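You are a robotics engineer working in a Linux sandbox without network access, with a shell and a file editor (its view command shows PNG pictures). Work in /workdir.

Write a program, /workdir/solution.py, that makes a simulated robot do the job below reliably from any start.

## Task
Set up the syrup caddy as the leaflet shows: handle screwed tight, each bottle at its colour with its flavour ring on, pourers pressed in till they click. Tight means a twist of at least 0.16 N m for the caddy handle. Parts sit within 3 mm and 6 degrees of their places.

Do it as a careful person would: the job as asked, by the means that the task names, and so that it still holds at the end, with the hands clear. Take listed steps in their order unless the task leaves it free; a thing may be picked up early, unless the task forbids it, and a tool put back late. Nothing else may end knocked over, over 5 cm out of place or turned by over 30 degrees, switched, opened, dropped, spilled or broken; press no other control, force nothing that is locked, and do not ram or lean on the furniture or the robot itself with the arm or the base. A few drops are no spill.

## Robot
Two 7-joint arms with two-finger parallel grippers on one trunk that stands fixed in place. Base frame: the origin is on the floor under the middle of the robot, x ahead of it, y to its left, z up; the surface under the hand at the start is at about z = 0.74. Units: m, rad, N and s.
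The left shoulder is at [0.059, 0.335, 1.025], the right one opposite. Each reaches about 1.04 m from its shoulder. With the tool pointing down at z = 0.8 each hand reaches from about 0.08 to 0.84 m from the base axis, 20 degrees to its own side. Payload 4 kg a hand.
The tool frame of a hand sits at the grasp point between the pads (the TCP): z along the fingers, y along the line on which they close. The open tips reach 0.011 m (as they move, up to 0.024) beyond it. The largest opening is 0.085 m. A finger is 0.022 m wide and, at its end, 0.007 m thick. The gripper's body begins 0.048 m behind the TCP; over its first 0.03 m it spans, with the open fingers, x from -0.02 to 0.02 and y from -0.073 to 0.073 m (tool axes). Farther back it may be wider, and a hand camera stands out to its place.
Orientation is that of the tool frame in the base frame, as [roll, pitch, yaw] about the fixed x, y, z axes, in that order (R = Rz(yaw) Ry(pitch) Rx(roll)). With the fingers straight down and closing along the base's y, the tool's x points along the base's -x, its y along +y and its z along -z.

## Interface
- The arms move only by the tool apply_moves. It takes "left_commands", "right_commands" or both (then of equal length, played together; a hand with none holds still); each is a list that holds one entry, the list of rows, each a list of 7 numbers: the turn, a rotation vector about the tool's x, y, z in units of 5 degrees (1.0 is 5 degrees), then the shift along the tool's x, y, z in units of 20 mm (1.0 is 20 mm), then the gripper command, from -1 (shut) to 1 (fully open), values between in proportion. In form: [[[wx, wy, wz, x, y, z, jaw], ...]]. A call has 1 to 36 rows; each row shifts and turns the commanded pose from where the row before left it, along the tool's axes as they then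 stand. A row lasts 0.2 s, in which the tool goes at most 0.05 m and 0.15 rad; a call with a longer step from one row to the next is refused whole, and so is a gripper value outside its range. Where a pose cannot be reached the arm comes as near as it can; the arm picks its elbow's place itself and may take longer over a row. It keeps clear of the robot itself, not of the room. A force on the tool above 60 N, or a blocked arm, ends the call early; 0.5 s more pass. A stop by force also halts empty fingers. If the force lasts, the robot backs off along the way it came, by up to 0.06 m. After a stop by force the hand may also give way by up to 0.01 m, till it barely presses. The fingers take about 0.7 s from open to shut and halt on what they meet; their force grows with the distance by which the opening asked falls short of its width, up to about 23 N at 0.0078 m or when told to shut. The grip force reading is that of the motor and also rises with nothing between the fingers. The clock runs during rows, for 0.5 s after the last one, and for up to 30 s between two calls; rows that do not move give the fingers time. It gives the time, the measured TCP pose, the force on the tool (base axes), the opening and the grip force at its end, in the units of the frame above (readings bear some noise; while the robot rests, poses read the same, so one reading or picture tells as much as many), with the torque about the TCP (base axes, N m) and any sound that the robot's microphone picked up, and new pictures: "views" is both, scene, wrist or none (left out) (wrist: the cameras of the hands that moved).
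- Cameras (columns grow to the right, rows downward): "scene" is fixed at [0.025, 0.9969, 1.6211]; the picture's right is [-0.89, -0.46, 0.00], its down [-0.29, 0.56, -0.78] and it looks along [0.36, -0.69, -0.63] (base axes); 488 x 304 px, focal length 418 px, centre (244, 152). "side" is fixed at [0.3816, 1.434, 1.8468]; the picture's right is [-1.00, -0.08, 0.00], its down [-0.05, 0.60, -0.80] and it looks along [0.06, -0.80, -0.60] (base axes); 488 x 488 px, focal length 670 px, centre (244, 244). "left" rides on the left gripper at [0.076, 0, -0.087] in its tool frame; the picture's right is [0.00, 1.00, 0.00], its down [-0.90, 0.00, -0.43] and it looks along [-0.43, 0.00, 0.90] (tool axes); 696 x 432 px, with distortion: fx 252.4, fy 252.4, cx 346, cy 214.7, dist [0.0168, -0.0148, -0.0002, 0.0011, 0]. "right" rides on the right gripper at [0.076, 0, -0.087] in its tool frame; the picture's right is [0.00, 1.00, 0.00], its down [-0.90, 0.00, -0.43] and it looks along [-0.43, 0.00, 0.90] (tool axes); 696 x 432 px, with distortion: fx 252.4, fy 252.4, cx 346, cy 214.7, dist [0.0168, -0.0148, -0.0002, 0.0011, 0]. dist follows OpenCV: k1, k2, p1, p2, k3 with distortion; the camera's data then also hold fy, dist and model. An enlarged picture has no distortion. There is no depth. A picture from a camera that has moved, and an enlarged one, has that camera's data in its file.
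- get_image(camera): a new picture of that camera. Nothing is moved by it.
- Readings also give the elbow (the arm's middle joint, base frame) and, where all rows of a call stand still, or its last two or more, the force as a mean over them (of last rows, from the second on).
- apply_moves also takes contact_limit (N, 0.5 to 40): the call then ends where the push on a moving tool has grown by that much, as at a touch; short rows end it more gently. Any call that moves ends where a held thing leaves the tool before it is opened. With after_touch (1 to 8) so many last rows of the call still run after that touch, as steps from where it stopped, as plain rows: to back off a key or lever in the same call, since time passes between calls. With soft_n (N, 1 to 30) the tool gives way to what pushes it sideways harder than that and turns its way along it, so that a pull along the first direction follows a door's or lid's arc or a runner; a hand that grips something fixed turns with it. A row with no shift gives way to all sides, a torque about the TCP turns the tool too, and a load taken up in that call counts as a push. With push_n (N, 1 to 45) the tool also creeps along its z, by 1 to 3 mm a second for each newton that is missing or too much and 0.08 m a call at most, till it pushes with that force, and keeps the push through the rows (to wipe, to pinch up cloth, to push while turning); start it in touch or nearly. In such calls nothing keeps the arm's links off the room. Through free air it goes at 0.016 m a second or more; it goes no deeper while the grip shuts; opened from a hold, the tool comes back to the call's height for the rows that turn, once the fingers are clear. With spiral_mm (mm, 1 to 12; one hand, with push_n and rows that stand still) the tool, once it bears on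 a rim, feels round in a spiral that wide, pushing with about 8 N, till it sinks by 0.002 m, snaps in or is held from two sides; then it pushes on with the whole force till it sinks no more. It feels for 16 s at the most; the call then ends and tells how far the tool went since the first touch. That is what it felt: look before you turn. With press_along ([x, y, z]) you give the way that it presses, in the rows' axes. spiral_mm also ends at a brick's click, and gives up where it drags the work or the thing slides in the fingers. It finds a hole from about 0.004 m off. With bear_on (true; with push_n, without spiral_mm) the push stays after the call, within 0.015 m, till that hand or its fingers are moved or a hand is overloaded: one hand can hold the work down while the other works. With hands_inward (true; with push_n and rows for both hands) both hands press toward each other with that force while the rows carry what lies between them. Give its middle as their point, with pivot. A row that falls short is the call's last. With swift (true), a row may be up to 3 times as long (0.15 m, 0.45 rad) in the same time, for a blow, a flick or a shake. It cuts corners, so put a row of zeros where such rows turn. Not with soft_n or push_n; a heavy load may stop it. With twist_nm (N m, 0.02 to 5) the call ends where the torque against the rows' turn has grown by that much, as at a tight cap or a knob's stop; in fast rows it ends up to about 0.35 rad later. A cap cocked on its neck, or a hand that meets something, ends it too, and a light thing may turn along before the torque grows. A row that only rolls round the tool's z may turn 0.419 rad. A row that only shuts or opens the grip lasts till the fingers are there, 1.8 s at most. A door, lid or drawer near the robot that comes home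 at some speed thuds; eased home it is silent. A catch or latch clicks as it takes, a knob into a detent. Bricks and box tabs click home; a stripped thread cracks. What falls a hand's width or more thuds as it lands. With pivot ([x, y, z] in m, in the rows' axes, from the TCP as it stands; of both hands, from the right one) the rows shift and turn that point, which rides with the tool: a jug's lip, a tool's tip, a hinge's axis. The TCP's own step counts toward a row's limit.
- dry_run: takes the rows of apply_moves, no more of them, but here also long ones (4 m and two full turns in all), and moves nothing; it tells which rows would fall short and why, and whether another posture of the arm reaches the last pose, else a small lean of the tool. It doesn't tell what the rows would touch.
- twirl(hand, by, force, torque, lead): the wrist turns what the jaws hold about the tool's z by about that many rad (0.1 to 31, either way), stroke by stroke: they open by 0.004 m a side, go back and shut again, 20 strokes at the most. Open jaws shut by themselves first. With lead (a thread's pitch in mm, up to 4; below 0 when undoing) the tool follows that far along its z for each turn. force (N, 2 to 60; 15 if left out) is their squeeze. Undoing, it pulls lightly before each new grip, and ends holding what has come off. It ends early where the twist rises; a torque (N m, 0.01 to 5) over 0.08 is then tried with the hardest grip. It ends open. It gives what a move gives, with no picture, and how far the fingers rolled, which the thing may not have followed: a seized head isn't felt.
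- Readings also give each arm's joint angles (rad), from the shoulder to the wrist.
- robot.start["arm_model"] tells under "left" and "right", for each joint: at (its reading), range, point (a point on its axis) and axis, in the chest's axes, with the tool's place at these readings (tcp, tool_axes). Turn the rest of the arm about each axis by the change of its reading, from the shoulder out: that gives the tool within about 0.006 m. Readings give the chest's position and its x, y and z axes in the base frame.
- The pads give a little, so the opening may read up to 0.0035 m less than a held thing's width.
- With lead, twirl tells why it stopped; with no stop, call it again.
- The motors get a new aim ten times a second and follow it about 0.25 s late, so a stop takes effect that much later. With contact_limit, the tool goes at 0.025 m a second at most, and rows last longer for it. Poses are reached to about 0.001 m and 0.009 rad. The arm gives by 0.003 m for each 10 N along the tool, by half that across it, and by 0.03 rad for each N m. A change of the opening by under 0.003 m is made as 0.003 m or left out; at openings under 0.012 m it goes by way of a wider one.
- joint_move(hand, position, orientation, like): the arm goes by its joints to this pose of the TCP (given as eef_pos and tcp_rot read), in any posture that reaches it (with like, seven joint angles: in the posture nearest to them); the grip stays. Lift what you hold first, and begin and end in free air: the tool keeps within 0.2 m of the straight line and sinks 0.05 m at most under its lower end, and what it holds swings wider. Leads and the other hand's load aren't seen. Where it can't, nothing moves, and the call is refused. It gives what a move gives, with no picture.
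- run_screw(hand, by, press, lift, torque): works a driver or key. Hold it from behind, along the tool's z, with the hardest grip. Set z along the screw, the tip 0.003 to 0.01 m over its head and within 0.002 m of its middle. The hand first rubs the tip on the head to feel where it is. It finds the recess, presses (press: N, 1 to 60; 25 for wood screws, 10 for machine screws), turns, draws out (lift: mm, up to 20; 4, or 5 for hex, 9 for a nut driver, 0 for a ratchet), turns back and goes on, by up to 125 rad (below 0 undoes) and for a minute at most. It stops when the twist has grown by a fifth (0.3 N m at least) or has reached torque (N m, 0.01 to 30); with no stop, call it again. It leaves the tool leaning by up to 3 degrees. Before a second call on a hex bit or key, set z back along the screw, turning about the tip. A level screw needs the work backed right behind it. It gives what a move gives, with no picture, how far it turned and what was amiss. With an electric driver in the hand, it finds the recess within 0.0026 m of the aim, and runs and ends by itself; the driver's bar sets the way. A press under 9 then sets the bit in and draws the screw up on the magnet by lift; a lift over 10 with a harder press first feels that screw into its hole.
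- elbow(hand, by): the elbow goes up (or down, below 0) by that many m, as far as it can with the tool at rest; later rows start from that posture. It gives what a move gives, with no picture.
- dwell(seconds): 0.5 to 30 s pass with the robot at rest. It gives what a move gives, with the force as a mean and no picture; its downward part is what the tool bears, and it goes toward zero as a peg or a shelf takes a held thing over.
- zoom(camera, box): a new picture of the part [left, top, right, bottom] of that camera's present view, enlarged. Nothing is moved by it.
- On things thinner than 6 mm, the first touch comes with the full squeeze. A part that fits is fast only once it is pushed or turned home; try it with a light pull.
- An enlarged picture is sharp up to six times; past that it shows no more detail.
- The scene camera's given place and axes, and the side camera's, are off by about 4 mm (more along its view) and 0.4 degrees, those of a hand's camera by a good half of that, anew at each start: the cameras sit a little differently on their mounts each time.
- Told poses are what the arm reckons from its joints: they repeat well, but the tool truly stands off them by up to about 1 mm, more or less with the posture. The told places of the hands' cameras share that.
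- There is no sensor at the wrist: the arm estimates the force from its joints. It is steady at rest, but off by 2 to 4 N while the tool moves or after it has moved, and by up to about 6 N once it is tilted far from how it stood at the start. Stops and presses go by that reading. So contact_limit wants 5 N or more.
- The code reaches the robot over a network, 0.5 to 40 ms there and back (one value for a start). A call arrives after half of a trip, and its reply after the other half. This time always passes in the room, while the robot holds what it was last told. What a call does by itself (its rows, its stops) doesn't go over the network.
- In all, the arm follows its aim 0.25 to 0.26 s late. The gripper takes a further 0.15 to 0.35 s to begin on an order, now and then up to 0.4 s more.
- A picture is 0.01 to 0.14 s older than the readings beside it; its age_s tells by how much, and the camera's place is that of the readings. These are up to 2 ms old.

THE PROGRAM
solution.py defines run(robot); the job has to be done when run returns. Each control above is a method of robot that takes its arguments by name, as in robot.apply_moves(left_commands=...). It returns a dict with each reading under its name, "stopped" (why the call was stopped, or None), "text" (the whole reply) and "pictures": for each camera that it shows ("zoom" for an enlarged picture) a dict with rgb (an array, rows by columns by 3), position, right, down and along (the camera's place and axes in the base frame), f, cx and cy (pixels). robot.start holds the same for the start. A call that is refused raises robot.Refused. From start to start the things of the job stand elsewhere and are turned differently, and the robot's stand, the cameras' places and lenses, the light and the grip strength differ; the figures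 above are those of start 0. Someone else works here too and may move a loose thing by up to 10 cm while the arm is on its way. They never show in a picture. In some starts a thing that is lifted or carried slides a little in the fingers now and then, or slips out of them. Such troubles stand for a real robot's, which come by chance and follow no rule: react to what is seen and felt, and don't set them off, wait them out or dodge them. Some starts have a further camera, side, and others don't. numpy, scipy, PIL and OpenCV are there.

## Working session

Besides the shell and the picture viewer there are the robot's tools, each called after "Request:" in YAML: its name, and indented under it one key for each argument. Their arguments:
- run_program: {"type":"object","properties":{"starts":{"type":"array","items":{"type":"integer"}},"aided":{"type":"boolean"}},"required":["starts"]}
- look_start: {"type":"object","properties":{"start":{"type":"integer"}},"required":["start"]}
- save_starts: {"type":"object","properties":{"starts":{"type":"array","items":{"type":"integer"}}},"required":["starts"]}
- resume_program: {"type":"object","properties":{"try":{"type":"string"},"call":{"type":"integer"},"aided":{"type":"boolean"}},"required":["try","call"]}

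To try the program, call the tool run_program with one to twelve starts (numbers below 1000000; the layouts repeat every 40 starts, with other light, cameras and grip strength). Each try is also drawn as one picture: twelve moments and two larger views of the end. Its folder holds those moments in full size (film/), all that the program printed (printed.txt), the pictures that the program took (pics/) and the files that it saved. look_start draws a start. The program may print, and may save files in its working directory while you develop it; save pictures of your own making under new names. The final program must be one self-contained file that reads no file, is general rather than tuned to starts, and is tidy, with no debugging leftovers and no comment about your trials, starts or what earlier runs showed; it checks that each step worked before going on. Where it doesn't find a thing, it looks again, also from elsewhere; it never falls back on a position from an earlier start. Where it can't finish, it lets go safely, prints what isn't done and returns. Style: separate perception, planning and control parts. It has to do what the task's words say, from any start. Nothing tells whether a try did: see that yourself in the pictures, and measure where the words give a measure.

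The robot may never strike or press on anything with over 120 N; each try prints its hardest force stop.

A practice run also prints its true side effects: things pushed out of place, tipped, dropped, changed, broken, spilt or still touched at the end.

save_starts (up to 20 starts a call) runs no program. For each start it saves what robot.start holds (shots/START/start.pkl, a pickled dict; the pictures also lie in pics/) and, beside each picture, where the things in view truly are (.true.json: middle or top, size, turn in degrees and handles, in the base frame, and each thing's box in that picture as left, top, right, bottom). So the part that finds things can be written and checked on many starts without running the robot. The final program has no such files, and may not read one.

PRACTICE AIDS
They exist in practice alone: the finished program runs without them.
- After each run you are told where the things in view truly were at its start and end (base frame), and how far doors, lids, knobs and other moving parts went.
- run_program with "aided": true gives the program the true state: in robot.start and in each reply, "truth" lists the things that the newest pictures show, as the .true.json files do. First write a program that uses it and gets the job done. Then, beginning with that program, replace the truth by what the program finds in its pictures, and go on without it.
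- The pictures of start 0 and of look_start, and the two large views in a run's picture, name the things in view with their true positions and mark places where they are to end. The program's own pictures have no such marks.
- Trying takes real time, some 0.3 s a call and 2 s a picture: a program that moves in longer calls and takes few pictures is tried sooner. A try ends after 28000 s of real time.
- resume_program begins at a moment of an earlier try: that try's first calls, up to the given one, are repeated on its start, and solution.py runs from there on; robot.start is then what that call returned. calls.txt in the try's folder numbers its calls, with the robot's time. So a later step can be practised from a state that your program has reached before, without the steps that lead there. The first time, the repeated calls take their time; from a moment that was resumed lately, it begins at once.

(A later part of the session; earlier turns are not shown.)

```bash
cd /workdir; cat src/50_job.py; cat dev/trace.py
```

```text
# ======================================================================================
# The job
# ======================================================================================

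TRIES = 6
OFF_SEAT, ON_SEAT, SPOUT_TOLERANCE = 0.007, 0.002, rad(2.5)
RUN_DOWN_TORQUE, TIGHT_TORQUE = 0.12, 0.32


def seat_error(thing, socket):
    """How far a part is beside its seat and above it, or endless values if it leans."""
    offset = thing.pose[:3, 3] - socket.pose[:3, 3]
    return (np.linalg.norm(offset[:2]), abs(offset[2])) if tilt_of(thing.pose) < rad(8) else (np.inf, np.inf)


def spout_error(thing, socket):
    """The angle by which a part has to be turned on its seat."""
    return socket.keyed * wrapped(heading_of(socket.pose[:3, 0]) - heading_of(thing.pose[:3, 0]))


class Job:
    """The leaflet's steps in their order, each checked and tried again where it failed."""

    def __init__(self, robot):
        readings, start = dict(robot.start), robot.start
        chest = frame(start["chest position"], np.array(start["chest axes"]).T)
        self.hands = {side: Hand(robot, readings, side) for side in SIDES}
        self.scene = Scene()
        self.planner = Planner({side: Arm(start["arm_model"][side], chest) for side in SIDES}, self.scene)
        self.mover = Mover(self.hands, self.planner)
        self.scout = Scout(self.hands, self.scene, self.planner, self.mover)
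        self.handler = Handler(self.hands, self.scene, self.planner, self.mover, self.scout)
        self.start_pictures = start["pictures"]
        self.fast, self.pourers, self.done = set(), {}, set()

    def open_steps(self):
        """The steps that are not done yet; the inner cups come before the outer ones."""
        order = [self.scene.flavours[cup] for cup in (1, 2, 0, 3)]
        steps = [("handle", None), *itertools.product(("bottle", "ring", "pourer"), order)]
        return [step for step in steps if step not in self.done]

    def do(self):
        for hand in self.hands.values():
            hand.calibrate()
        self.scout.take_stock([hand.view_of(self.start_pictures[side]) for side, hand in self.hands.items()])
        for name in [name for name in PARTS if name in self.scene.things and self.scene.against_caddy(name)]:
            self._persist(self._move_off, name)
        self._work_through()
        for _ in range(2):
            self._review()
            if not self.open_steps():
                break
            self._work_through()

    def _work_through(self):
        for kind, flavour in self.open_steps():
            before = {"ring": "bottle", "pourer": "ring"}.get(kind)
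            if (not before or (before, flavour) in self.done) and self._persist(self._advance, kind, flavour):
                self.done.add((kind, flavour))

    def _review(self):
        """Look over the whole caddy; steps whose parts do not show in their places are opened again."""
        views = self.scout.look_at_caddy()
        for kind, flavour in list(self.done):
            name = self._name(kind, flavour)
            found = followed(self.scene.things[name], views, self.scene.around(name))
            if found.match < GLIMPSED or max(seat_error(found, self.scene.socket(kind, flavour))) > OFF_SEAT:
                self.done.remove((kind, flavour))

    def _persist(self, attempt, *arguments):
        """Repeat an attempt till it finds nothing more to do, or has failed too often; true in the first case."""
        failures, finished = 0, False
        for _ in range(2 * TRIES):
            try:
                finished = attempt(*arguments)
            except Trouble as trouble:
                print(f"Setback: {trouble}")
                failures += TRIES if isinstance(trouble, Missing) else 1
                self.planner.variety = 0.4 * failures
                self.make_safe()
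            if finished or failures >= TRIES:
                break
        self.planner.variety = 0.0
        return finished

    def _move_off(self, name):
        """Move a part away from the caddy while no bottle bars the way to it; true once it lies clear."""
        self.scout.locate(name)
        if self.scene.against_caddy(name):
            self._bring(name, None)
            return False
        return True

    def _name(self, kind, flavour):
        """The part for a step; the pourers are all alike, and the standing, near ones go first."""
        if kind != "pourer":
            return f"{flavour} {kind}" if flavour else kind
        if flavour not in self.pourers:
            free = [name for name in PARTS if PARTS[name] is POURER and name not in self.pourers.values()]
            self.pourers[flavour] = min(free, key=lambda name: (
                (tilt_of(self.scene.things[name].pose) > rad(20), self.scene.things[name].pose[0, 3])
                if name in self.scene.things else (2, 0.0)))
        return self.pourers[flavour]

    def _advance(self, kind, flavour):
        """Look at a part and do the next thing that it needs; true once it needs nothing."""
        name, find_socket = self._name(kind, flavour), functools.partial(self.scene.socket, kind, flavour)
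        thing = self.scout.locate(name, mounted=name in self.fast)
        pose, (beside, above) = thing.pose, seat_error(thing, find_socket())
        if above < OFF_SEAT < beside < 0.11:
            self.scout.look_at_caddy()
            thing.pose = pose
        if max(seat_error(thing, find_socket())) < OFF_SEAT:
            thing.pose = spun(find_socket().pose, -spout_error(thing, find_socket()))
        elif name in self.fast:
            raise Trouble(f"the {name} is fast but not in its place")
        action = self._need(name, find_socket())
        if action:
            hand = action(name, find_socket)
            return not self._need(name, find_socket()) and self._shows_seated(hand, name, find_socket())
        return True

    def _need(self, name, socket):
        """What is to be done next with a part, as far as it is known, or None."""
        thing = self.scene.things[name]
        if name not in self.fast:
            if max(seat_error(thing, socket)) > OFF_SEAT:
                return self._bring
            return {"handle": self._screw_tight, "pourer": self._finish_pourer}.get(thing.model.kind)
        return self._finish_pourer if abs(spout_error(thing, socket)) > SPOUT_TOLERANCE else None

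    def _shows_seated(self, hand, name, socket):
        """Whether one picture shows a part right on its seat; it takes two to tell a spout's turn."""
        self.scene.things[name].pose = socket.pose
        found = not socket.keyed and self.handler.glance(hand, name)
        return bool(found) and found.match > SEEN and max(seat_error(found, socket)) < ON_SEAT

    def _bring(self, name, find_socket):
        """Take a part to its socket, if it has one and can go there, or else to a free spot for a better grasp."""
        thing = self.scene.things[name]
        plan = find_socket and self.planner.transfer(name, [find_socket()])
        for lying in (True,) if thing.model.kind in ("handle", "pourer") else (False, True):
            plan = plan or self.planner.transfer(name, self.planner.free_spots(name, thing.middle, lying))
        if not plan:
            raise Trouble(f"no grasp was found for the {name}")
        visit, socket = plan
        hand = self.handler.pick(name, visit)
        with self._listening(hand, name):
            visit = self.handler.put(hand, find_socket if socket.depth else lambda: socket)
            self.handler.let_go(hand, visit.rise)
        return hand

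    @contextlib.contextmanager
    def _listening(self, hand, name):
        """A pourer that is heard to click while the hand works on it is fast."""
        clicks = hand.clicks
        try:
            yield
        finally:
            if hand.clicks > clicks and PARTS[name] is POURER:
                self.fast.add(name)

    def _take_from_above(self, name, angle):
        plan = self.planner.twisting(name, angle)
        if not plan:
            raise Trouble(f"the {name} cannot be reached from above")
        return self.handler.take_hold(name, plan[0]), *plan

    def _screw_tight(self, name, _):
        """Run the handle down till it has stopped twice, then twist it till the torque is felt."""
        hand, visit, _ = self._take_from_above(name, 0.0)
        runs = (hand.run_down(RUN_DOWN_TORQUE)["stopped"] for _ in range(6))
        if len(list(itertools.islice(filter(None, runs), 2))) == 2:
            hand.set_opening(0.0)
            if any([hand.twist(TIGHT_TORQUE) for _ in range(2)]):
                self.fast.add(name)
        self.handler.release(hand, visit.grip, 0.04)
        return hand

    def _finish_pourer(self, name, find_socket):
        """Turn the spout toward the labels, and press the pourer in if it has not clicked."""
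        hand, visit, angle = self._take_from_above(name, spout_error(self.scene.things[name], find_socket()))
        thing = self.scene.things[name]
        axis = frame(thing.pose[:3, 3])
        with self._listening(hand, name):
            for part in np.diff(np.linspace(0, angle, 2 + int(abs(angle) / 0.5))):
                motion = spun(axis, part) @ inverse(axis)
                hand.slide(motion @ hand.pose)
                thing.pose = motion @ thing.pose
            if name not in self.fast:
                self.handler.press(hand)
            self.handler.release(hand, visit.grip, visit.rise)
        return hand

    def make_safe(self):
        """Back off, put down what is held, and bring the open hands into free air."""
        for hand in self.hands.values():
            for measure in (self.handler.back_off, self.handler.set_down, self.mover.withdraw):
                with contextlib.suppress(Trouble):
                    measure(hand)

    def finish(self):
        self.make_safe()
        for hand in self.hands.values():
            with contextlib.suppress(Trouble):
                self.mover.park(hand)
        undone = [f"{flavour or 'caddy'} {kind}" for kind, flavour in self.open_steps()]
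        print("Not done: " + ", ".join(undone) if undone else "The caddy is set up.")


def run(robot):
    job = Job(robot)
    try:
        job.do()
    except Trouble as trouble:
        print(trouble)
    finally:
        job.finish()


# ---------------------------------------------------------------- development tracing
import time as _time, pickle as _pickle, traceback as _tb, os as _os
np.set_printoptions(precision=4, suppress=True, linewidth=220)
_LOG = open('log.txt', 'w'); _S = dict(t=0.0, n=0, truth=[], depth=0, views=[], review=0, troubles=0, wall=_time.time(), where={}, cpu=_time.process_time())
def log(*a): print('%6.1f #%-3d' % (_S['t'], _S['n']), ' ' * _S['depth'], *a, file=_LOG, flush=True)
_H = {'handle': 0.08, 'bottle': 0.058, 'ring': 0.0075, 'pourer': 0.036}
def _tname(m):
    return {'handle': 'caddy handle', 'bottle': m.tone + ' syrup bottle', 'ring': m.tone + ' flavour ring', 'pourer': 'pourer', 'caddy': 'syrup caddy'}.get(m.kind)
def desc(th):
    if th is None: return 'None'
    m = th.model; c = place(th.pose, np.array([0, 0, _H[m.kind]]) if m.kind in _H else np.array([-0.007, 0, 0.022]) * (m.kind == 'caddy'))
    s = '%s/%s m%.2f %s t%.0f h%.0f' % (m.kind, m.tone[:3], th.match, c.round(4), np.degrees(tilt_of(th.pose)), np.degrees(heading_of(th.pose[:3, 0] if tilt_of(th.pose) < 0.2 else th.pose[:3, 2])))
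    tt = [t for t in _S['truth'] if t['name'] == _tname(m)]
    if tt:
        t = min(tt, key=lambda t: np.linalg.norm(c - t['centre'])); s += ' ERR%s t%d y%d' % (((c - t['centre']) * 1e3).round(1), t['tilt'], t['yaw'] + 90)
    return s
class _Abort(Exception): pass
MAX_T, MAX_TROUBLES = 2600, 12
def _moves(rep):
    for t in rep['truth']:
        if t['name'] in ('pourer', 'thumb nut'): continue
        c = np.array(t['centre']); old = _S['where'].get(t['name']); _S['where'][t['name']] = c
        held = any(np.linalg.norm(c - rep[h + '_eef_pos']) < 0.12 for h in SIDES if h + '_eef_pos' in rep)
        if old is not None and np.linalg.norm(c - old) > 0.008 and not held and (c[2] < 0.815 or abs(c[2] - old[2]) < 0.004): log('MOVED', t['name'], old, '->', c, 'tilt', t['tilt'])
class _Proxy:
    def __init__(s, r): s.r, s.start, s.Refused = r, r.start, r.Refused
    def __getattr__(s, k):
        def f(**kw):
            try: rep = getattr(s.r, k)(**kw)
            except s.r.Refused as e: log('REFUSED', k, kw if k != 'apply_moves' else '', e); raise
            _S['n'] += 1; _S['t'] = rep.get('time', _S['t'])
            if rep.get('truth'): _S['truth'] = rep['truth']; _moves(rep)
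            if _S['t'] > MAX_T or _S['troubles'] > MAX_TROUBLES: raise _Abort()
            if k not in ('zoom', 'get_image'):
                h = kw.get('hand') or ('left' if 'left_commands' in kw else 'right')
                extra = [l for l in rep['text'].split('\n') if not l.startswith(('left_', 'right_', 'time:', 'chest', 'left joints', 'right joints', 'stops so far', 'hardest'))]
                opts = {a: b for a, b in kw.items() if a in ('contact_limit', 'push_n', 'spiral_mm', 'twist_nm', 'torque')}
                if extra or opts or VERBOSE:
                    log('.', k[:5], h[0], opts or '', np.array(rep[h + '_eef_pos']), 'F', rep[h + '_contact_force'], 'Tz', rep[h + '_torque'][2], 'w', rep[h + '_grip_width'], rep[h + '_grip_force'], ' | '.join(e.split('; the commanded')[0].replace('the force on the tool changed by as much as was asked', 'touch') for e in extra))
                if k == 'joint_move' and np.abs(np.array(rep[h + '_joint angles']) - kw['like']).max() > 0.3: log('POSTURE', np.array(rep[h + '_joint angles']) - kw['like'])
            return rep
        return f
VERBOSE = False
def _wrap(owner, name, before=None, after=None):
    g = globals() if owner is None else None
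    f = g[name] if g else getattr(owner, name)
    def w(*a, **k):
        t = _time.process_time(); _S['review'] = name == '_review' or _S['review'] and name != '_advance'
        if before: log('>', name, before(*a, **k)); _S['depth'] += 1
        try: r = f(*a, **k)
        except Trouble as e:
            if not getattr(e, 'told', 0): log('!! TROUBLE in', name, e); e.told = 1; _S['troubles'] += 1
            raise
        finally: _S['depth'] -= bool(before)
        if after:
            o = after(r, *a, **k)
            if o is not None: log('=', name, o, '(%.1fs)' % (_time.process_time() - t) if _time.process_time() - t > 1 else '')
        return r
    if g: g[name] = w
    else: setattr(owner, name, w)
def _visit(v):
    if not v: return 'NONE'
    return '%s h%.3f at %s lean %.0f cam%+.1f out %s' % (v.side, v.grip.height, v.pose[:3, 3].round(3), 180 - np.degrees(tilt_of(v.pose)), v.pose[2, 0], (v.outer[:3, 3] - v.pose[:3, 3]).round(3))
def _keep(tag, views, things, around=None):
    """Save the views with their fits for offline work."""
    _os.makedirs('fits', exist_ok=True); rec = dict(tag=tag, truth=_S['truth'], around=around and around.fields, things=[(t.model.kind, t.model.tone, t.pose, t.match) for t in things], views=[v._rec for v in views])
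    _pickle.dump(rec, open('fits/%03d_%s.pkl' % (_S['n'], tag), 'wb'))
_vinit = View.__init__
def _vi(self, picture, gain, mount=np.eye(4), hand=None):
    _vinit(self, picture, gain, mount, hand)
    p = {k: v for k, v in picture.items() if k != 'rgb'}; p['jpg'] = cv2.imencode('.jpg', picture['rgb'], [1, 96])[1]
    self._rec = (p, gain, mount, hand and hand.fields)
View.__init__ = _vi
_wrap(Job, '_advance', lambda s, k, f: '=================== %s %s' % (k, f))
_wrap(Job, '_move_off', lambda s, n: '=================== off ' + n); _wrap(Job, '_screw_tight', lambda *a: ''); _wrap(Job, '_shows_seated', None, lambda r, *a: str(r)); _wrap(Job, '_finish_pourer', lambda s, n, f: '%s %.1f' % (n, np.degrees(spout_error(s.scene.things[n], f())))); _wrap(Job, 'make_safe', lambda s: '')
_wrap(Scout, 'take_stock', lambda *a: '', lambda r, s, v: '\n    '.join([str(s.scene.flavours)] + [n + ' ' + desc(t) for n, t in s.scene.things.items()]))
_wrap(Scout, '_survey', lambda s: '', lambda r, s: (_keep('survey', r, []), len(r))[1]); _wrap(Scout, 'look_round', lambda s, p: p)
_wrap(Scout, '_leads', None, lambda r, s, n, *a: n + ' ' + ' ; '.join('%.2f %s t%.0f' % (t.match, t.middle.round(3), np.degrees(tilt_of(t.pose))) for t in r))
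_wrap(Scout, '_close_look', None, lambda r, s, n, l: n + ' ' + desc(r))
_wrap(None, 'followed', None, lambda r, t, v, a: (_keep('followed', v, [t, r], a), desc(r) + ' d%s' % ((r.middle - t.middle) * 1e3).round(1))[1] if len(v) == 1 or _S['review'] or t.model.kind == 'caddy' else None)
_wrap(None, 'refound', None, lambda r, t, v, a: (_keep('refound', v, [t, r], a), desc(r) if r.match < SURE else None)[1])
_wrap(None, 'fit_held', None, lambda r, m, i, tool, v, a: (_keep('held', [v], [Thing(m, tool @ i), Thing(m, tool @ r[0], r[1]), Thing(CADDY, tool)], a), desc(Thing(m, tool @ r[0], r[1])) + ' d%s %.1fdeg' % (((r[0] - i)[:3, 3] * 1e3).round(1), np.degrees(gap(i, r[0])[1])))[1])
_wrap(Planner, 'transfer', None, lambda r, s, n, k: (_visit(r[0]) + ' -> %s %s' % ('caddy' if r[1].depth else 'TABLE', r[1].pose[:3, 3].round(3))) if r else 'NONE')
_wrap(Planner, 'placing', None, lambda r, *a: _visit(r)); _wrap(Planner, 'twisting', None, lambda r, *a: _visit(r[0]) + ' by %.0f' % np.degrees(r[1]) if r else 'NONE')
_wrap(Space, 'route', None, lambda r, *a: 'NONE' if r is None else None if len(r) == 1 else '%d legs' % len(r))
_wrap(Handler, '_sight_caddy', None, lambda r, s, h, k: None if r else 'False'); _wrap(Handler, '_sight_past_load', None, lambda r, s, h, n: '%s shown %.0f' % (n, r[1]) if r[1] < 50 or n != 'caddy' else None); _wrap(Handler, 'pick', lambda s, n, v: n); _wrap(Handler, 'put', lambda s, h, f: ''); _wrap(Handler, 'set_down', lambda s, h: ''); _wrap(Handler, '_lower', None, lambda r, *a: '%.1f mm' % (r * 1e3)); _wrap(Job, '_review', lambda s: '', lambda r, s: 'done %d' % len(s.done))
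_wrap(Hand, 'travel'); _wrap(Hand, 'slide'); _wrap(Hand, 'calibrate', None, lambda r, s: (s.mount[:3, 3] * 1e3).round(1))
_run = run
def run(robot):
    log('START', _time.strftime('%H:%M:%S'))
    try: _run(_Proxy(robot))
    except _Abort: log('ABORT'); print('ABORT')
    except Exception: log(_tb.format_exc()); raise
    finally: import resource; log('END MB %.0f cpu %.0f wall %.0f' % (resource.getrusage(0).ru_maxrss / 1024, _time.process_time() - _S['cpu'], _time.time() - _S['wall']))
```

```bash
cd /workdir; grep -n -E "_review|TROUBLE" runs/030_start44/log.txt; tail -60 runs/030_start44/log.txt | cut -c1-220
```

```text
190: 624.4 #221    !! TROUBLE in pick the mint ring is no longer where it was
423:1227.9 #531  > _review 
441:1233.0 #535  = _review done 12 (2.6s)
453:1282.4 #551   !! TROUBLE in _advance the handle was not found
457:1282.4 #551  > _review 
474:1297.4 #555  = _review done 12 (2.4s)
486:1346.5 #571   !! TROUBLE in _advance the handle was not found
1233.0 #535   = followed ring/gra m0.76 [0.5877 0.1452 0.8504] t1 h-1 ERR[ 0.7 -0.8  0.4] t0 y87 d[-0.1 -0.1 -0.6] 
1233.0 #535   = followed pourer/bla m0.86 [0.5878 0.1452 0.8952] t0 h-0 ERR[ 0.8 -0.8  0.2] t0 y1 d[-0.1 -0.2 -0.8] 
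1233.0 #535   = followed bottle/gra m0.72 [0.588  0.1451 0.8193] t1 h-1 ERR[ 1.  -0.9  1.3] t0 y223 d[ 0.5 -0.2  0.3] 
1233.0 #535   = followed ring/min m0.76 [0.5862 0.0894 0.8507] t2 h-1 ERR[ 0.2 -0.6  0.7] t0 y104 d[-0.8  0.  -0.4] 
1233.0 #535   = followed pourer/bla m0.83 [0.5869 0.0894 0.8948] t1 h1 ERR[ 0.9 -0.6 -0.2] t0 y0 d[-0.2 -0.2 -1.3] 
1233.0 #535   = followed bottle/min m0.74 [0.5866 0.0892 0.8199] t0 h-1 ERR[ 0.6 -0.8  1.9] t0 y-9 d[-0.2 -0.2  0.8] 
1233.0 #535   = followed ring/lem m0.78 [0.5846 0.0095 0.8515] t1 h-1 ERR[-0.4 -0.5  1.5] t0 y-81 d[-1.4  0.1  0.1] 
1233.0 #535  = _review done 12 (2.6s)
1233.0 #535  > _advance =================== handle None
1241.2 #539   = refound handle/bro m0.28 [0.5854 0.0497 0.842 ] t0 h-1 ERR[-0.6 -0.3  2. ] t0 y-49 
1251.6 #541   = refound handle/bro m0.29 [0.585  0.0502 0.8423] t0 h-1 ERR[-1.   0.2  2.3] t0 y-49 (1.4s)
1251.6 #541   = _close_look handle handle/bro m0.29 [0.585  0.0502 0.8423] t0 h-1 ERR[-1.   0.2  2.3] t0 y-49 (2.7s)
1251.6 #541   > look_round [0.5862 0.0492 0.7713]
1265.8 #545    = followed caddy/lab m0.83 [0.5788 0.0491 0.7631] t0 h-1 ERR[-0.2 -0.9  1.1] t0 y-1 d[-0.3 -0.1 -0.2] 
1265.8 #545    = followed board/woo m0.89 [0.6259 0.315  0.739 ] t0 h-0 d[-0.6  0.2 -0.2] 
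1265.8 #545    = followed board/woo m0.84 [ 0.6347 -0.2282  0.7401] t0 h-5 d[-0.   0.5  0. ] 
1272.0 #549   = refound handle/bro m0.26 [0.5856 0.0496 0.8417] t0 h-1 ERR[-0.4 -0.4  1.7] t0 y-49 (1.0s)
1282.4 #551   = refound handle/bro m0.24 [0.5851 0.0501 0.8421] t0 h-1 ERR[-0.9  0.1  2.1] t0 y-49 (1.4s)
1282.4 #551   = _close_look handle handle/bro m0.24 [0.5851 0.0501 0.8421] t0 h-1 ERR[-0.9  0.1  2.1] t0 y-49 (2.7s)
1282.4 #551   !! TROUBLE in _advance the handle was not found
1282.4 #551  > make_safe 
1282.4 #551   > set_down 
1282.4 #551   > set_down 
1282.4 #551  > _review 
1282.4 #551   > look_round [0.5859 0.0491 0.771 ]
1297.4 #555    = followed caddy/lab m0.84 [0.5791 0.0493 0.7629] t0 h-1 ERR[ 0.1 -0.7  0.9] t0 y-1 d[ 0.2  0.1 -0.2] 
1297.4 #555    = followed board/woo m0.90 [0.6266 0.3154 0.7389] t0 h-0 d[ 0.7  0.5 -0.1] 
1297.4 #555    = followed board/woo m0.79 [ 0.6336 -0.2283  0.7401] t0 h-5 d[-1.1 -0.1  0. ] 
1297.4 #555   = followed bottle/che m0.71 [ 0.5852 -0.0455  0.8199] t0 h-1 ERR[ 0.2 -0.5  1.9] t0 y-1 d[0.2 1.2 0.8] 
1297.4 #555   = followed pourer/bla m0.87 [0.5851 0.0094 0.8949] t0 h-1 ERR[ 0.1 -0.6 -0.1] t0 y0 d[-0.8 -0.1 -1.1] 
1297.4 #555   = followed bottle/lem m0.81 [0.5847 0.0093 0.8208] t1 h-1 ERR[-0.3 -0.7  2.8] t0 y-6 d[-1.2 -0.1  1.8] 
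1297.4 #555   = followed ring/che m0.80 [ 0.5847 -0.0454  0.8512] t2 h-1 ERR[-0.3 -0.4  1.2] t0 y-3 d[-0.4  1.1  0.1] 
1297.4 #555   = followed pourer/bla m0.82 [ 0.5849 -0.0452  0.8953] t0 h-2 ERR[-0.1 -0.2  0.3] t0 y0 d[-0.3  1.2 -0.8] 
1297.4 #555   = followed ring/gra m0.78 [0.5875 0.1451 0.8504] t0 h-1 ERR[ 0.5 -0.9  0.4] t0 y87 d[-0.2 -0.3 -0.2] 
1297.4 #555   = followed pourer/bla m0.85 [0.5875 0.1452 0.8952] t1 h-1 ERR[ 0.5 -0.8  0.2] t0 y1 d[-0.3 -0.2 -0.4] 
1297.4 #555   = followed bottle/gra m0.72 [0.5878 0.1451 0.8194] t1 h-1 ERR[ 0.8 -0.9  1.4] t0 y223 d[ 0.3 -0.3  0.8] 
1297.4 #555   = followed ring/min m0.74 [0.586  0.0895 0.8507] t3 h-1 ERR[ 0.  -0.5  0.7] t0 y104 d[-0.9  0.1 -0. ] 
1297.4 #555   = followed pourer/bla m0.83 [0.5866 0.0894 0.8949] t0 h-0 ERR[ 0.6 -0.6 -0.1] t0 y0 d[-0.4 -0.2 -0.8] 
1297.4 #555   = followed bottle/min m0.73 [0.5864 0.0892 0.82  ] t0 h-1 ERR[ 0.4 -0.8  2. ] t0 y-9 d[-0.4 -0.1  1.3] 
1297.4 #555   = followed ring/lem m0.77 [0.5844 0.0095 0.8513] t2 h-1 ERR[-0.6 -0.5  1.3] t0 y-81 d[-1.5  0.1  0.3] 
1297.4 #555  = _review done 12 (2.4s)
1297.4 #555  > _advance =================== handle None
1305.3 #559   = refound handle/bro m0.28 [0.5852 0.0496 0.8421] t0 h-4 ERR[-0.8 -0.4  2.1] t0 y-49 
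1315.7 #561   = refound handle/bro m0.29 [0.585  0.0503 0.8425] t0 h-4 ERR[-1.   0.3  2.5] t0 y-49 (1.3s)
1315.7 #561   = _close_look handle handle/bro m0.29 [0.585  0.0503 0.8425] t0 h-4 ERR[-1.   0.3  2.5] t0 y-49 (2.6s)
1315.7 #561   > look_round [0.5861 0.0492 0.7709]
1329.8 #565    = followed caddy/lab m0.85 [0.579  0.0492 0.7627] t0 h-1 ERR[-0.  -0.8  0.7] t0 y-1 d[-0.1 -0.1 -0.2] 
1329.8 #565    = followed board/woo m0.90 [0.6264 0.3158 0.7387] t0 h-0 d[-0.3  0.3 -0.2] 
1329.8 #565    = followed board/woo m0.82 [ 0.6345 -0.2286  0.7401] t0 h-5 d[ 0.9 -0.3  0. ] 
1336.0 #569   = refound handle/bro m0.25 [0.5856 0.0496 0.8417] t0 h-0 ERR[-0.4 -0.4  1.7] t0 y-49 (1.0s)
1346.5 #571   = refound handle/bro m0.30 [0.585  0.0502 0.8424] t0 h-0 ERR[-1.   0.2  2.4] t0 y-49 (1.4s)
1346.5 #571   = _close_look handle handle/bro m0.30 [0.585  0.0502 0.8424] t0 h-0 ERR[-1.   0.2  2.4] t0 y-49 (2.7s)
1346.5 #571   !! TROUBLE in _advance the handle was not found
1346.5 #571  > make_safe 
1346.5 #571   > set_down 
1346.5 #571   > set_down 
1346.5 #571  > make_safe 
1346.5 #571   > set_down 
1346.5 #571   > set_down 
1357.1 #572  END MB 258 cpu 116 wall 1994
```

```bash
cd /workdir; grep -n -E "TROUBLE|====|MOVED" runs/030_start41/log.txt | cut -c1-200
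```

```text
36:  31.8 #22   > _advance =================== handle None
46: 103.8 #38     !! TROUBLE in pick the handle slipped out of the fingers
51: 108.2 #41   > _advance =================== handle None
73: 155.9 #68   > _advance =================== handle None
90: 341.9 #92   > _advance =================== bottle mint
112: 389.9 #119  > _advance =================== bottle lemon
134: 454.7 #149  > _advance =================== bottle grape
156: 504.9 #176  > _advance =================== bottle grape
158: 520.9 #181  > _advance =================== bottle cherry
182: 577.6 #209  > _advance =================== ring mint
205: 628.9 #237  > _advance =================== ring lemon
227: 680.4 #265  > _advance =================== ring grape
248: 713.4 #290  > _advance =================== ring cherry
269: 743.8 #314  > _advance =================== pourer mint
291: 791.4 #339  > _advance =================== pourer mint
294: 809.5 #345  > _advance =================== pourer lemon
320: 888.7 #376  > _advance =================== pourer lemon
322: 900.3 #381  > _advance =================== pourer grape
336: 953.1 #398    !! TROUBLE in travel the arm did not arrive: stopped (left hand): the held thing left the tool; the commanded pose is now the measured one
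340: 953.1 #398  > _advance =================== pourer grape
349:1000.3 #410   !! TROUBLE in _advance no grasp was found for the pourer 4
354:1006.5 #412  > _advance =================== pourer grape
358:1022.4 #416   !! TROUBLE in _advance no grasp was found for the pourer 4
363:1027.3 #417  > _advance =================== pourer grape
368:1043.0 #422   !! TROUBLE in _advance no grasp was found for the pourer 4
373:1047.9 #423  > _advance =================== pourer grape
377:1063.1 #427   !! TROUBLE in _advance no grasp was found for the pourer 4
382:1068.5 #428  > _advance =================== pourer grape
387:1086.3 #433   !! TROUBLE in _advance no grasp was found for the pourer 4
392:1091.5 #434  > _advance =================== pourer cherry
411:1153.2 #459  > _advance =================== pourer cherry
419:1189.6 #479  > _advance =================== pourer cherry
428:1231.3 #498  > _advance =================== pourer cherry
446:1263.0 #507  > _advance =================== pourer grape
450:1276.9 #511   !! TROUBLE in _advance no grasp was found for the pourer 4
455:1281.8 #512  > _advance =================== pourer grape
459:1298.6 #516   !! TROUBLE in _advance no grasp was found for the pourer 4
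464:1303.6 #517  > _advance =================== pourer grape
468:1318.5 #521   !! TROUBLE in _advance no grasp was found for the pourer 4
473:1323.7 #522  > _advance =================== pourer grape
477:1345.0 #526   !! TROUBLE in _advance no grasp was found for the pourer 4
482:1350.1 #527  > _advance =================== pourer grape
486:1364.7 #531   !! TROUBLE in _advance no grasp was found for the pourer 4
491:1369.9 #532  > _advance =================== pourer grape
495:1386.6 #536   !! TROUBLE in _advance no grasp was found for the pourer 4
```

```bash
cd /workdir; sed -n 423,441p runs/030_start44/log.txt | cut -c1-200; echo; sed -n 320,460p runs/030_start41/log.txt | cut -c1-230; ls runs/030_start44/fits | tail -60 | tr '\n' ' '
```

```text
1227.9 #531  > _review 
1227.9 #531   > look_round [0.5853 0.0474 0.7714]
1233.0 #535    = followed caddy/lab m0.84 [0.5791 0.0493 0.7633] t0 h-1 ERR[ 0.1 -0.7  1.3] t0 y-1 d[ 0.9  1.7 -0.2] 
1233.0 #535    = followed board/woo m0.89 [0.6266 0.3148 0.7392] t0 h-0 d[ 0.7 -1.9 -0.1] 
1233.0 #535    = followed board/woo m0.83 [ 0.6347 -0.2287  0.74  ] t0 h-5 d[-1.6  4.1  0. ] 
1233.0 #535   = followed bottle/che m0.70 [ 0.5852 -0.0455  0.8202] t0 h-1 ERR[ 0.2 -0.5  2.2] t0 y-1 d[0.2 1.1 0.7] 
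1233.0 #535   = followed pourer/bla m0.86 [0.5852 0.0093 0.8951] t0 h-1 ERR[ 0.2 -0.7  0.1] t0 y0 d[-0.8 -0.1 -1.3] 
1233.0 #535   = followed bottle/lem m0.79 [0.5847 0.0092 0.821 ] t1 h-1 ERR[-0.3 -0.8  3. ] t0 y-6 d[-1.1 -0.1  1.6] 
1233.0 #535   = followed ring/che m0.80 [ 0.5847 -0.0454  0.8515] t2 h-1 ERR[-0.3 -0.4  1.5] t0 y-3 d[-0.5  1.2  0. ] 
1233.0 #535   = followed pourer/bla m0.80 [ 0.5849 -0.0453  0.8956] t0 h-1 ERR[-0.1 -0.3  0.6] t0 y0 d[-0.3  1.2 -0.9] 
1233.0 #535   = followed handle/bro m0.28 [0.5859 0.0493 0.8415] t0 h-2 ERR[-0.1 -0.7  1.5] t0 y-49 d[-1.1 -0.1  0.2] 
1233.0 #535   = followed ring/gra m0.76 [0.5877 0.1452 0.8504] t1 h-1 ERR[ 0.7 -0.8  0.4] t0 y87 d[-0.1 -0.1 -0.6] 
1233.0 #535   = followed pourer/bla m0.86 [0.5878 0.1452 0.8952] t0 h-0 ERR[ 0.8 -0.8  0.2] t0 y1 d[-0.1 -0.2 -0.8] 
1233.0 #535   = followed bottle/gra m0.72 [0.588  0.1451 0.8193] t1 h-1 ERR[ 1.  -0.9  1.3] t0 y223 d[ 0.5 -0.2  0.3] 
1233.0 #535   = followed ring/min m0.76 [0.5862 0.0894 0.8507] t2 h-1 ERR[ 0.2 -0.6  0.7] t0 y104 d[-0.8  0.  -0.4] 
1233.0 #535   = followed pourer/bla m0.83 [0.5869 0.0894 0.8948] t1 h1 ERR[ 0.9 -0.6 -0.2] t0 y0 d[-0.2 -0.2 -1.3] 
1233.0 #535   = followed bottle/min m0.74 [0.5866 0.0892 0.8199] t0 h-1 ERR[ 0.6 -0.8  1.9] t0 y-9 d[-0.2 -0.2  0.8] 
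1233.0 #535   = followed ring/lem m0.78 [0.5846 0.0095 0.8515] t1 h-1 ERR[-0.4 -0.5  1.5] t0 y-81 d[-1.4  0.1  0.1] 
1233.0 #535  = _review done 12 (2.6s)

 888.7 #376  > _advance =================== pourer lemon
 900.3 #381   = _close_look pourer 1 pourer/bla m0.95 [0.6372 0.1103 0.895 ] t0 h-0 ERR[3.2 0.3 0. ] t0 y-1 (1.1s)
 900.3 #381  > _advance =================== pourer grape
 900.3 #381   = route 2 legs 
 924.6 #386   = _close_look pourer 4 pourer/bla m0.93 [ 0.763  -0.0243  0.7867] t0 h155 ERR[ 3.  -0.3 -0.3] t4 y156 
 924.6 #386   = transfer left h0.022 at [ 0.756 -0.026  0.792] lean 20 cam-0.3 out [0.    0.    0.076] -> caddy [0.64  0.247 0.861] 
 924.6 #386   > pick pourer 4
 933.9 #390    = followed pourer/bla m0.87 [ 0.7597 -0.0234  0.7867] t1 h155 ERR[-0.3  0.6 -0.3] t4 y156 d[-3.3  0.7  0. ] 
 938.4 #392    . apply l {'contact_limit': 7} [ 0.753  -0.0245  0.7919] F [0.1, 0.5, -0.2] Tz 0.15 w 0.0416 0.1 
 939.1 #393    . apply l {'contact_limit': 7} [ 0.7523 -0.0257  0.7932] F [-0.2, -0.3, -0.8] Tz 0.05 w 0.0416 0.0 
 942.5 #396    = fit_held pourer/bla m0.83 [ 0.7597 -0.0243  0.8632] t4 h155 ERR[-1.3  0.7  0.2] t4 y157 d[ 1.2  0.5 -2.7] 3.2deg 
 942.5 #396   > put 
 942.5 #396    = placing left h0.022 at [0.646 0.252 0.902] lean 23 cam-0.4 out [0.    0.    0.039] 
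 942.5 #396    = route 3 legs 
 953.1 #398    . joint l  [0.5201 0.285  1.0126] F [-1.0, -1.3, -1.2] Tz 0.16 w 0.0 23.3 heard: thud, thud | stopped (left hand): the held thing left the tool
 953.1 #398    POSTURE [ 0.0664 -0.1058  0.0565 -0.003   0.1386  0.101   0.3779]
 953.1 #398    !! TROUBLE in travel the arm did not arrive: stopped (left hand): the held thing left the tool; the commanded pose is now the measured one
 953.1 #398  > make_safe 
 953.1 #398   > set_down 
 953.1 #398   > set_down 
 953.1 #398  > _advance =================== pourer grape
 969.3 #402   = refound pourer/bla m0.00 [0.5376 0.2634 0.7867] t2 h-0 ERR[-84.4 -45.6  31.7] t90 y-47 
 969.3 #402   = _close_look pourer 4 pourer/bla m0.00 [0.5376 0.2634 0.7867] t2 h-0 ERR[-84.4 -45.6  31.7] t90 y-47 
 969.3 #402   > look_round [0.5141 0.2831 0.77  ]
 985.2 #406    = followed caddy/lab m0.84 [0.6267 0.1516 0.7639] t0 h-1 ERR[-1.3  1.6  1.9] t0 y-1 d[-5.4  0.8 -0.2] 
 985.2 #406   = _leads pourer 4 0.70 [0.632 0.302 0.754] t88 (1.7s)
1000.3 #410   = _close_look pourer 4 pourer/bla m0.85 [0.6209 0.3095 0.7559] t89 h141 ERR[-1.1  0.5  0.9] t90 y-47 (1.1s)
1000.3 #410   = transfer NONE 
1000.3 #410   = transfer NONE (1.3s)
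1000.3 #410   !! TROUBLE in _advance no grasp was found for the pourer 4
1000.3 #410  > make_safe 
1006.5 #412   . apply l {'contact_limit': 9} [0.5936 0.3378 0.9376] F [-1.2, 0.1, -1.1] Tz 0.13 w 0.012 0.0 
1006.5 #412   > set_down 
1006.5 #412   > set_down 
1006.5 #412  > _advance =================== pourer grape
1022.4 #416   = _close_look pourer 4 pourer/bla m0.83 [0.6211 0.3103 0.7565] t89 h141 ERR[-0.9  1.3  1.5] t90 y-47 
1022.4 #416   = transfer NONE 
1022.4 #416   = transfer NONE (1.2s)
1022.4 #416   !! TROUBLE in _advance no grasp was found for the pourer 4
1022.4 #416  > make_safe 
1027.3 #417   . apply l {'contact_limit': 9} [0.6106 0.3619 0.9333] F [-3.3, 1.3, -1.5] Tz 0.14 w 0.012 0.0 
1027.3 #417   > set_down 
1027.3 #417   > set_down 
1027.3 #417  > _advance =================== pourer grape
1036.0 #419   = route 2 legs 
1043.0 #422   = _close_look pourer 4 pourer/bla m0.80 [0.621 0.31  0.756] t89 h141 ERR[-1.  1.  1.] t90 y-47 (1.1s)
1043.0 #422   = transfer NONE 
1043.0 #422   = transfer NONE (1.2s)
1043.0 #422   !! TROUBLE in _advance no grasp was found for the pourer 4
1043.0 #422  > make_safe 
1047.9 #423   . apply l {'contact_limit': 9} [0.5696 0.3097 0.9334] F [-2.0, -0.1, -1.9] Tz -0.03 w 0.012 0.0 
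1047.9 #423   > set_down 
1047.9 #423   > set_down 
1047.9 #423  > _advance =================== pourer grape
1063.1 #427   = _close_look pourer 4 pourer/bla m0.85 [0.6212 0.3093 0.7565] t89 h141 ERR[-0.8  0.3  1.5] t90 y-47 (1.3s)
1063.1 #427   = transfer NONE 
1063.1 #427   = transfer NONE (1.3s)
1063.1 #427   !! TROUBLE in _advance no grasp was found for the pourer 4
1063.1 #427  > make_safe 
1068.5 #428   . apply l {'contact_limit': 9} [0.5837 0.321  0.9377] F [-0.1, 2.2, -1.8] Tz -0.15 w 0.012 0.0 
1068.5 #428   > set_down 
1068.5 #428   > set_down 
1068.5 #428  > _advance =================== pourer grape
1078.2 #430   = route 2 legs 
1086.3 #433   = _close_look pourer 4 pourer/bla m0.85 [0.6208 0.3099 0.7565] t89 h141 ERR[-1.2  0.9  1.5] t90 y-47 (1.2s)
1086.3 #433   = transfer NONE 
1086.3 #433   = transfer NONE (1.3s)
1086.3 #433   !! TROUBLE in _advance no grasp was found for the pourer 4
1086.3 #433  > make_safe 
1091.5 #434   . apply l {'contact_limit': 9} [0.5723 0.3616 0.924 ] F [-1.9, 1.7, 1.2] Tz 0.04 w 0.012 0.1 
1091.5 #434   > set_down 
1091.5 #434   > set_down 
1091.5 #434  > _advance =================== pourer cherry
1091.5 #434   = route 2 legs 
1108.4 #439   = _close_look pourer 3 pourer/bla m0.92 [ 0.7638 -0.2004  0.7872] t0 h143 ERR[-1.2  1.6  0.2] t0 y143 
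1108.4 #439   = transfer right h0.022 at [ 0.761 -0.202  0.794] lean 10 cam+0.2 out [0.    0.    0.076] -> caddy [0.633 0.056 0.861] 
1108.4 #439   > pick pourer 3
1125.7 #443    = followed pourer/bla m0.88 [ 0.7693 -0.202   0.7874] t0 h143 ERR[4.3 0.  0.4] t0 y143 d[ 5.5 -1.6  0.1] 
1130.2 #445    . apply r {'contact_limit': 7} [ 0.7664 -0.2038  0.7935] F [0.4, -0.2, 1.9] Tz -0.03 w 0.0416 0.0 
1133.9 #448    = fit_held pourer/bla m0.89 [ 0.7703 -0.2037  0.8638] t0 h143 ERR[ 4.3 -0.7  0.8] t1 y142 d[-0.2  1.1 -0.3] 0.4deg 
1133.9 #448   > put 
1133.9 #448    = placing right h0.022 at [0.631 0.053 0.903] lean 11 cam+0.2 out [0.    0.    0.039] 
1136.0 #450    = fit_held pourer/bla m0.88 [0.6327 0.0544 0.9356] t0 h179 ERR[2.7 0.4 0.6] t1 y179 d[-0.9  0.3 -0.1] 0.2deg 
1136.0 #451    = followed caddy/lab m0.77 [0.632  0.151  0.7642] t0 h-1 ERR[4.  1.  2.2] t0 y-1 d[ 5.3 -0.6  0.2] 
1137.7 #452    . apply r {'contact_limit': 9} [0.6369 0.0527 0.9345] F [0.9, -0.3, 1.1] Tz -0.01 w 0.0299 28.1 
1137.7 #453    = fit_held pourer/bla m0.89 [0.6388 0.0549 0.9293] t0 h180 ERR[2.8 0.9 1.3] t1 y179 d[ 0.3 -0.4 -0.8] 0.7deg 
1137.7 #454    = followed caddy/lab m0.81 [0.6319 0.1506 0.7643] t0 h-1 ERR[3.9 0.6 2.3] t0 y-1 d[-0.1 -0.4  0.1] 
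1139.5 #455    . apply r {'contact_limit': 7} [0.6364 0.0528 0.926 ] F [1.2, 0.0, 1.9] Tz 0.03 w 0.0299 28.6 
1143.2 #456    . apply r {'contact_limit': 7} [0.6364 0.0537 0.9026] F [0.3, 0.7, 3.2] Tz -0.19 w 0.0299 28.7 stopped in row 16 (right hand): touch
1143.2 #456    = _lower 0.2 mm 
1150.8 #457    . apply r {'contact_limit': 26} [0.6385 0.0559 0.9014] F [-0.1, -0.3, 2.8] Tz -0.1 w 0.0299 29.1 heard: snap | stopped in row 36 (right hand): touch
1153.2 #459  > _advance =================== pourer cherry
1163.3 #464   = _close_look pourer 3 pourer/bla m0.96 [0.6356 0.054  0.8955] t0 h179 ERR[ 1.6 -0.   0.5] t0 y179 (1.1s)
1163.3 #464   > _finish_pourer pourer 3 -179.4
1163.3 #464    = twisting left h0.022 at [0.638 0.054 0.904] lean 0 cam-0.0 out [0.   0.   0.07] by -110 
1174.5 #468    = followed pourer/bla m0.92 [0.6338 0.0553 0.8971] t0 h179 ERR[-0.2  1.3  2.1] t0 y179 d[-4.5  0.9 -0.2] 
1176.7 #469    . apply l {'contact_limit': 9} [0.6383 0.0544 0.934 ] F [-1.3, -0.3, 0.5] Tz 0.21 w 0.0421 0.1 
1176.7 #470    = followed pourer/bla m0.92 [0.634  0.0554 0.8969] t1 h179 ERR[-0.   1.4  1.9] t0 y179 d[ 0.1  0.1 -0.2] 
1179.4 #472    . apply l {'contact_limit': 7} [0.6338 0.0557 0.9035] F [-1.3, -1.0, -0.6] Tz 0.33 w 0.0421 0.0 
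1189.6 #479  > _advance =================== pourer cherry
1205.9 #484   = _close_look pourer 3 pourer/bla m0.89 [0.6322 0.0549 0.8952] t0 h71 ERR[-0.8  0.9  0.2] t0 y70 
1205.9 #484   > _finish_pourer pourer 3 -71.3
1205.9 #484    = twisting left h0.022 at [0.638 0.054 0.904] lean 0 cam-0.0 out [0.   0.   0.07] by -71 
1217.0 #487    = followed pourer/bla m0.92 [0.6338 0.0554 0.897 ] t0 h71 ERR[0.8 1.4 2. ] t0 y70 d[-4.6  1.  -0.2] 
1219.2 #488    . apply l {'contact_limit': 9} [0.6383 0.0545 0.9344] F [-1.2, 0.5, 0.9] Tz 0.19 w 0.0416 0.1 
1219.2 #489    = followed pourer/bla m0.91 [0.6339 0.0556 0.8969] t1 h71 ERR[0.9 1.6 1.9] t0 y70 d[ 0.1  0.2 -0.1] 
1222.6 #492    . apply l {'contact_limit': 7} [0.6341 0.055  0.9036] F [-2.4, 0.2, 0.4] Tz 0.24 w 0.0416 0.0 
1231.3 #498   = _shows_seated False 
1231.3 #498  > _advance =================== pourer cherry
1247.5 #503   = _close_look pourer 3 pourer/bla m0.90 [0.6325 0.0552 0.8948] t0 h-0 ERR[-1.5  0.2 -0.2] t0 y-1 (1.1s)
1247.5 #503  > _review 
1247.5 #503   > look_round [0.6389 0.1505 0.7723]
1263.0 #507    = followed caddy/lab m0.83 [0.6269 0.1513 0.7641] t0 h-1 ERR[-1.1  1.3  2.1] t0 y-1 d[-5.   0.7 -0.2] 
1263.0 #507   = followed bottle/lem m0.77 [0.6337 0.1111 0.8201] t0 h-1 ERR[-1.3  1.1  2.1] t0 y-8 d[ 0.1 -0.2  0. ] 
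1263.0 #507   = followed pourer/bla m0.81 [0.6345 0.1908 0.895 ] t0 h-3 ERR[-1.5  0.8 -0. ] t0 y-2 d[-0.2 -0.3 -2.1] 
1263.0 #507   = followed ring/lem m0.83 [0.6334 0.1107 0.8506] t1 h-0 ERR[-0.6  1.7  0.6] t0 y19 d[-0.4 -0.5 -1.4] 
1263.0 #507   = followed ring/min m0.57 [0.6371 0.1884 0.8524] t6 h-5 ERR[ 1.1 -1.6  2.4] t0 y-24 d[ 2.5 -2.8  0.3] 
1263.0 #507   = followed ring/gra m0.87 [0.6353 0.246  0.8506] t2 h-2 ERR[-1.7  1.   0.6] t1 y160 d[ 0.1 -1.2 -1.5] 
1263.0 #507   = followed bottle/min m0.71 [0.6346 0.1912 0.8193] t0 h-1 ERR[-1.4  1.2  1.3] t0 y-35 d[ 0.2  0.1 -0.7] 
1263.0 #507   = followed handle/bro m0.68 [0.634  0.1509 0.8409] t0 h1 ERR[-1.   0.9  0.9] t0 y-27 d[-0.5 -0.5 -1.1] 
1263.0 #507   = followed bottle/gra m0.71 [0.6348 0.2462 0.82  ] t0 h-1 ERR[-1.2  1.2  2. ] t0 y114 d[-0.1 -0.9 -0.1] 
1263.0 #507   = followed pourer/bla m0.87 [0.6334 0.0556 0.8945] t1 h-2 ERR[-0.6  0.6 -0.5] t0 y-1 d[ 0.1  0.6 -2.5] 
1263.0 #507   = followed ring/che m0.78 [0.6332 0.0557 0.8504] t2 h-1 ERR[-0.8  0.7  0.4] t0 y115 d[-0.1  0.5 -1.6] 
1263.0 #507   = followed bottle/che m0.79 [0.6332 0.0561 0.8193] t0 h-1 ERR[-0.8  1.1  1.3] t0 y40 d[ 0.1  0.9 -0.7] 
1263.0 #507   = followed pourer/bla m0.82 [0.6342 0.1106 0.8944] t1 h-3 ERR[-0.8  0.6 -0.6] t0 y-1 d[ 0.3 -0.4 -2.6] 
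1263.0 #507  = _review done 12 (2.3s)
1263.0 #507  > _advance =================== pourer grape
1276.9 #511   = _close_look pourer 4 pourer/bla m0.84 [0.6208 0.3098 0.7564] t89 h141 ERR[-1.2  0.8  1.4] t90 y-47 (1.0s)
1276.9 #511   = transfer NONE 
1276.9 #511   = transfer NONE (1.2s)
1276.9 #511   !! TROUBLE in _advance no grasp was found for the pourer 4
1276.9 #511  > make_safe 
1281.8 #512   . apply l {'contact_limit': 9} [0.5941 0.3392 0.9377] F [-1.8, 1.4, -0.9] Tz 0.07 w 0.0416 0.0 
1281.8 #512   > set_down 
1281.8 #512   > set_down 
1281.8 #512  > _advance =================== pourer grape
1298.6 #516   = _close_look pourer 4 pourer/bla m0.85 [0.6209 0.3099 0.7564] t89 h141 ERR[-1.1  0.9  1.4] t90 y-47 (1.1s)
1298.6 #516   = transfer NONE 
1298.6 #516   = transfer NONE (1.2s)
1298.6 #516   !! TROUBLE in _advance no grasp was found for the pourer 4
1298.6 #516  > make_safe 
326_held.pkl 327_followed.pkl 329_held.pkl 330_followed.pkl 336_followed.pkl 340_refound.pkl 343_followed.pkl 348_held.pkl 352_held.pkl 353_followed.pkl 355_held.pkl 356_followed.pkl 366_refound.pkl 371_refound.pkl 374_followed.pkl 381_held.pkl 383_held.pkl 384_followed.pkl 386_held.pkl 387_followed.pkl 399_refound.pkl 404_refound.pkl 407_followed.pkl 412_held.pkl 415_held.pkl 416_followed.pkl 418_held.pkl 419_followed.pkl 433_refound.pkl 438_refound.pkl 441_followed.pkl 450_held.pkl 453_held.pkl 455_held.pkl 464_refound.pkl 468_followed.pkl 475_held.pkl 478_held.pkl 479_followed.pkl 481_held.pkl 482_followed.pkl 494_refound.pkl 498_followed.pkl 500_followed.pkl 515_refound.pkl 518_followed.pkl 520_followed.pkl 531_refound.pkl 535_followed.pkl 539_refound.pkl 541_refound.pkl 545_followed.pkl 549_refound.pkl 551_refound.pkl 555_followed.pkl 559_refound.pkl 561_refound.pkl 565_followed.pkl 569_refound.pkl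 571_refound.pkl 
```

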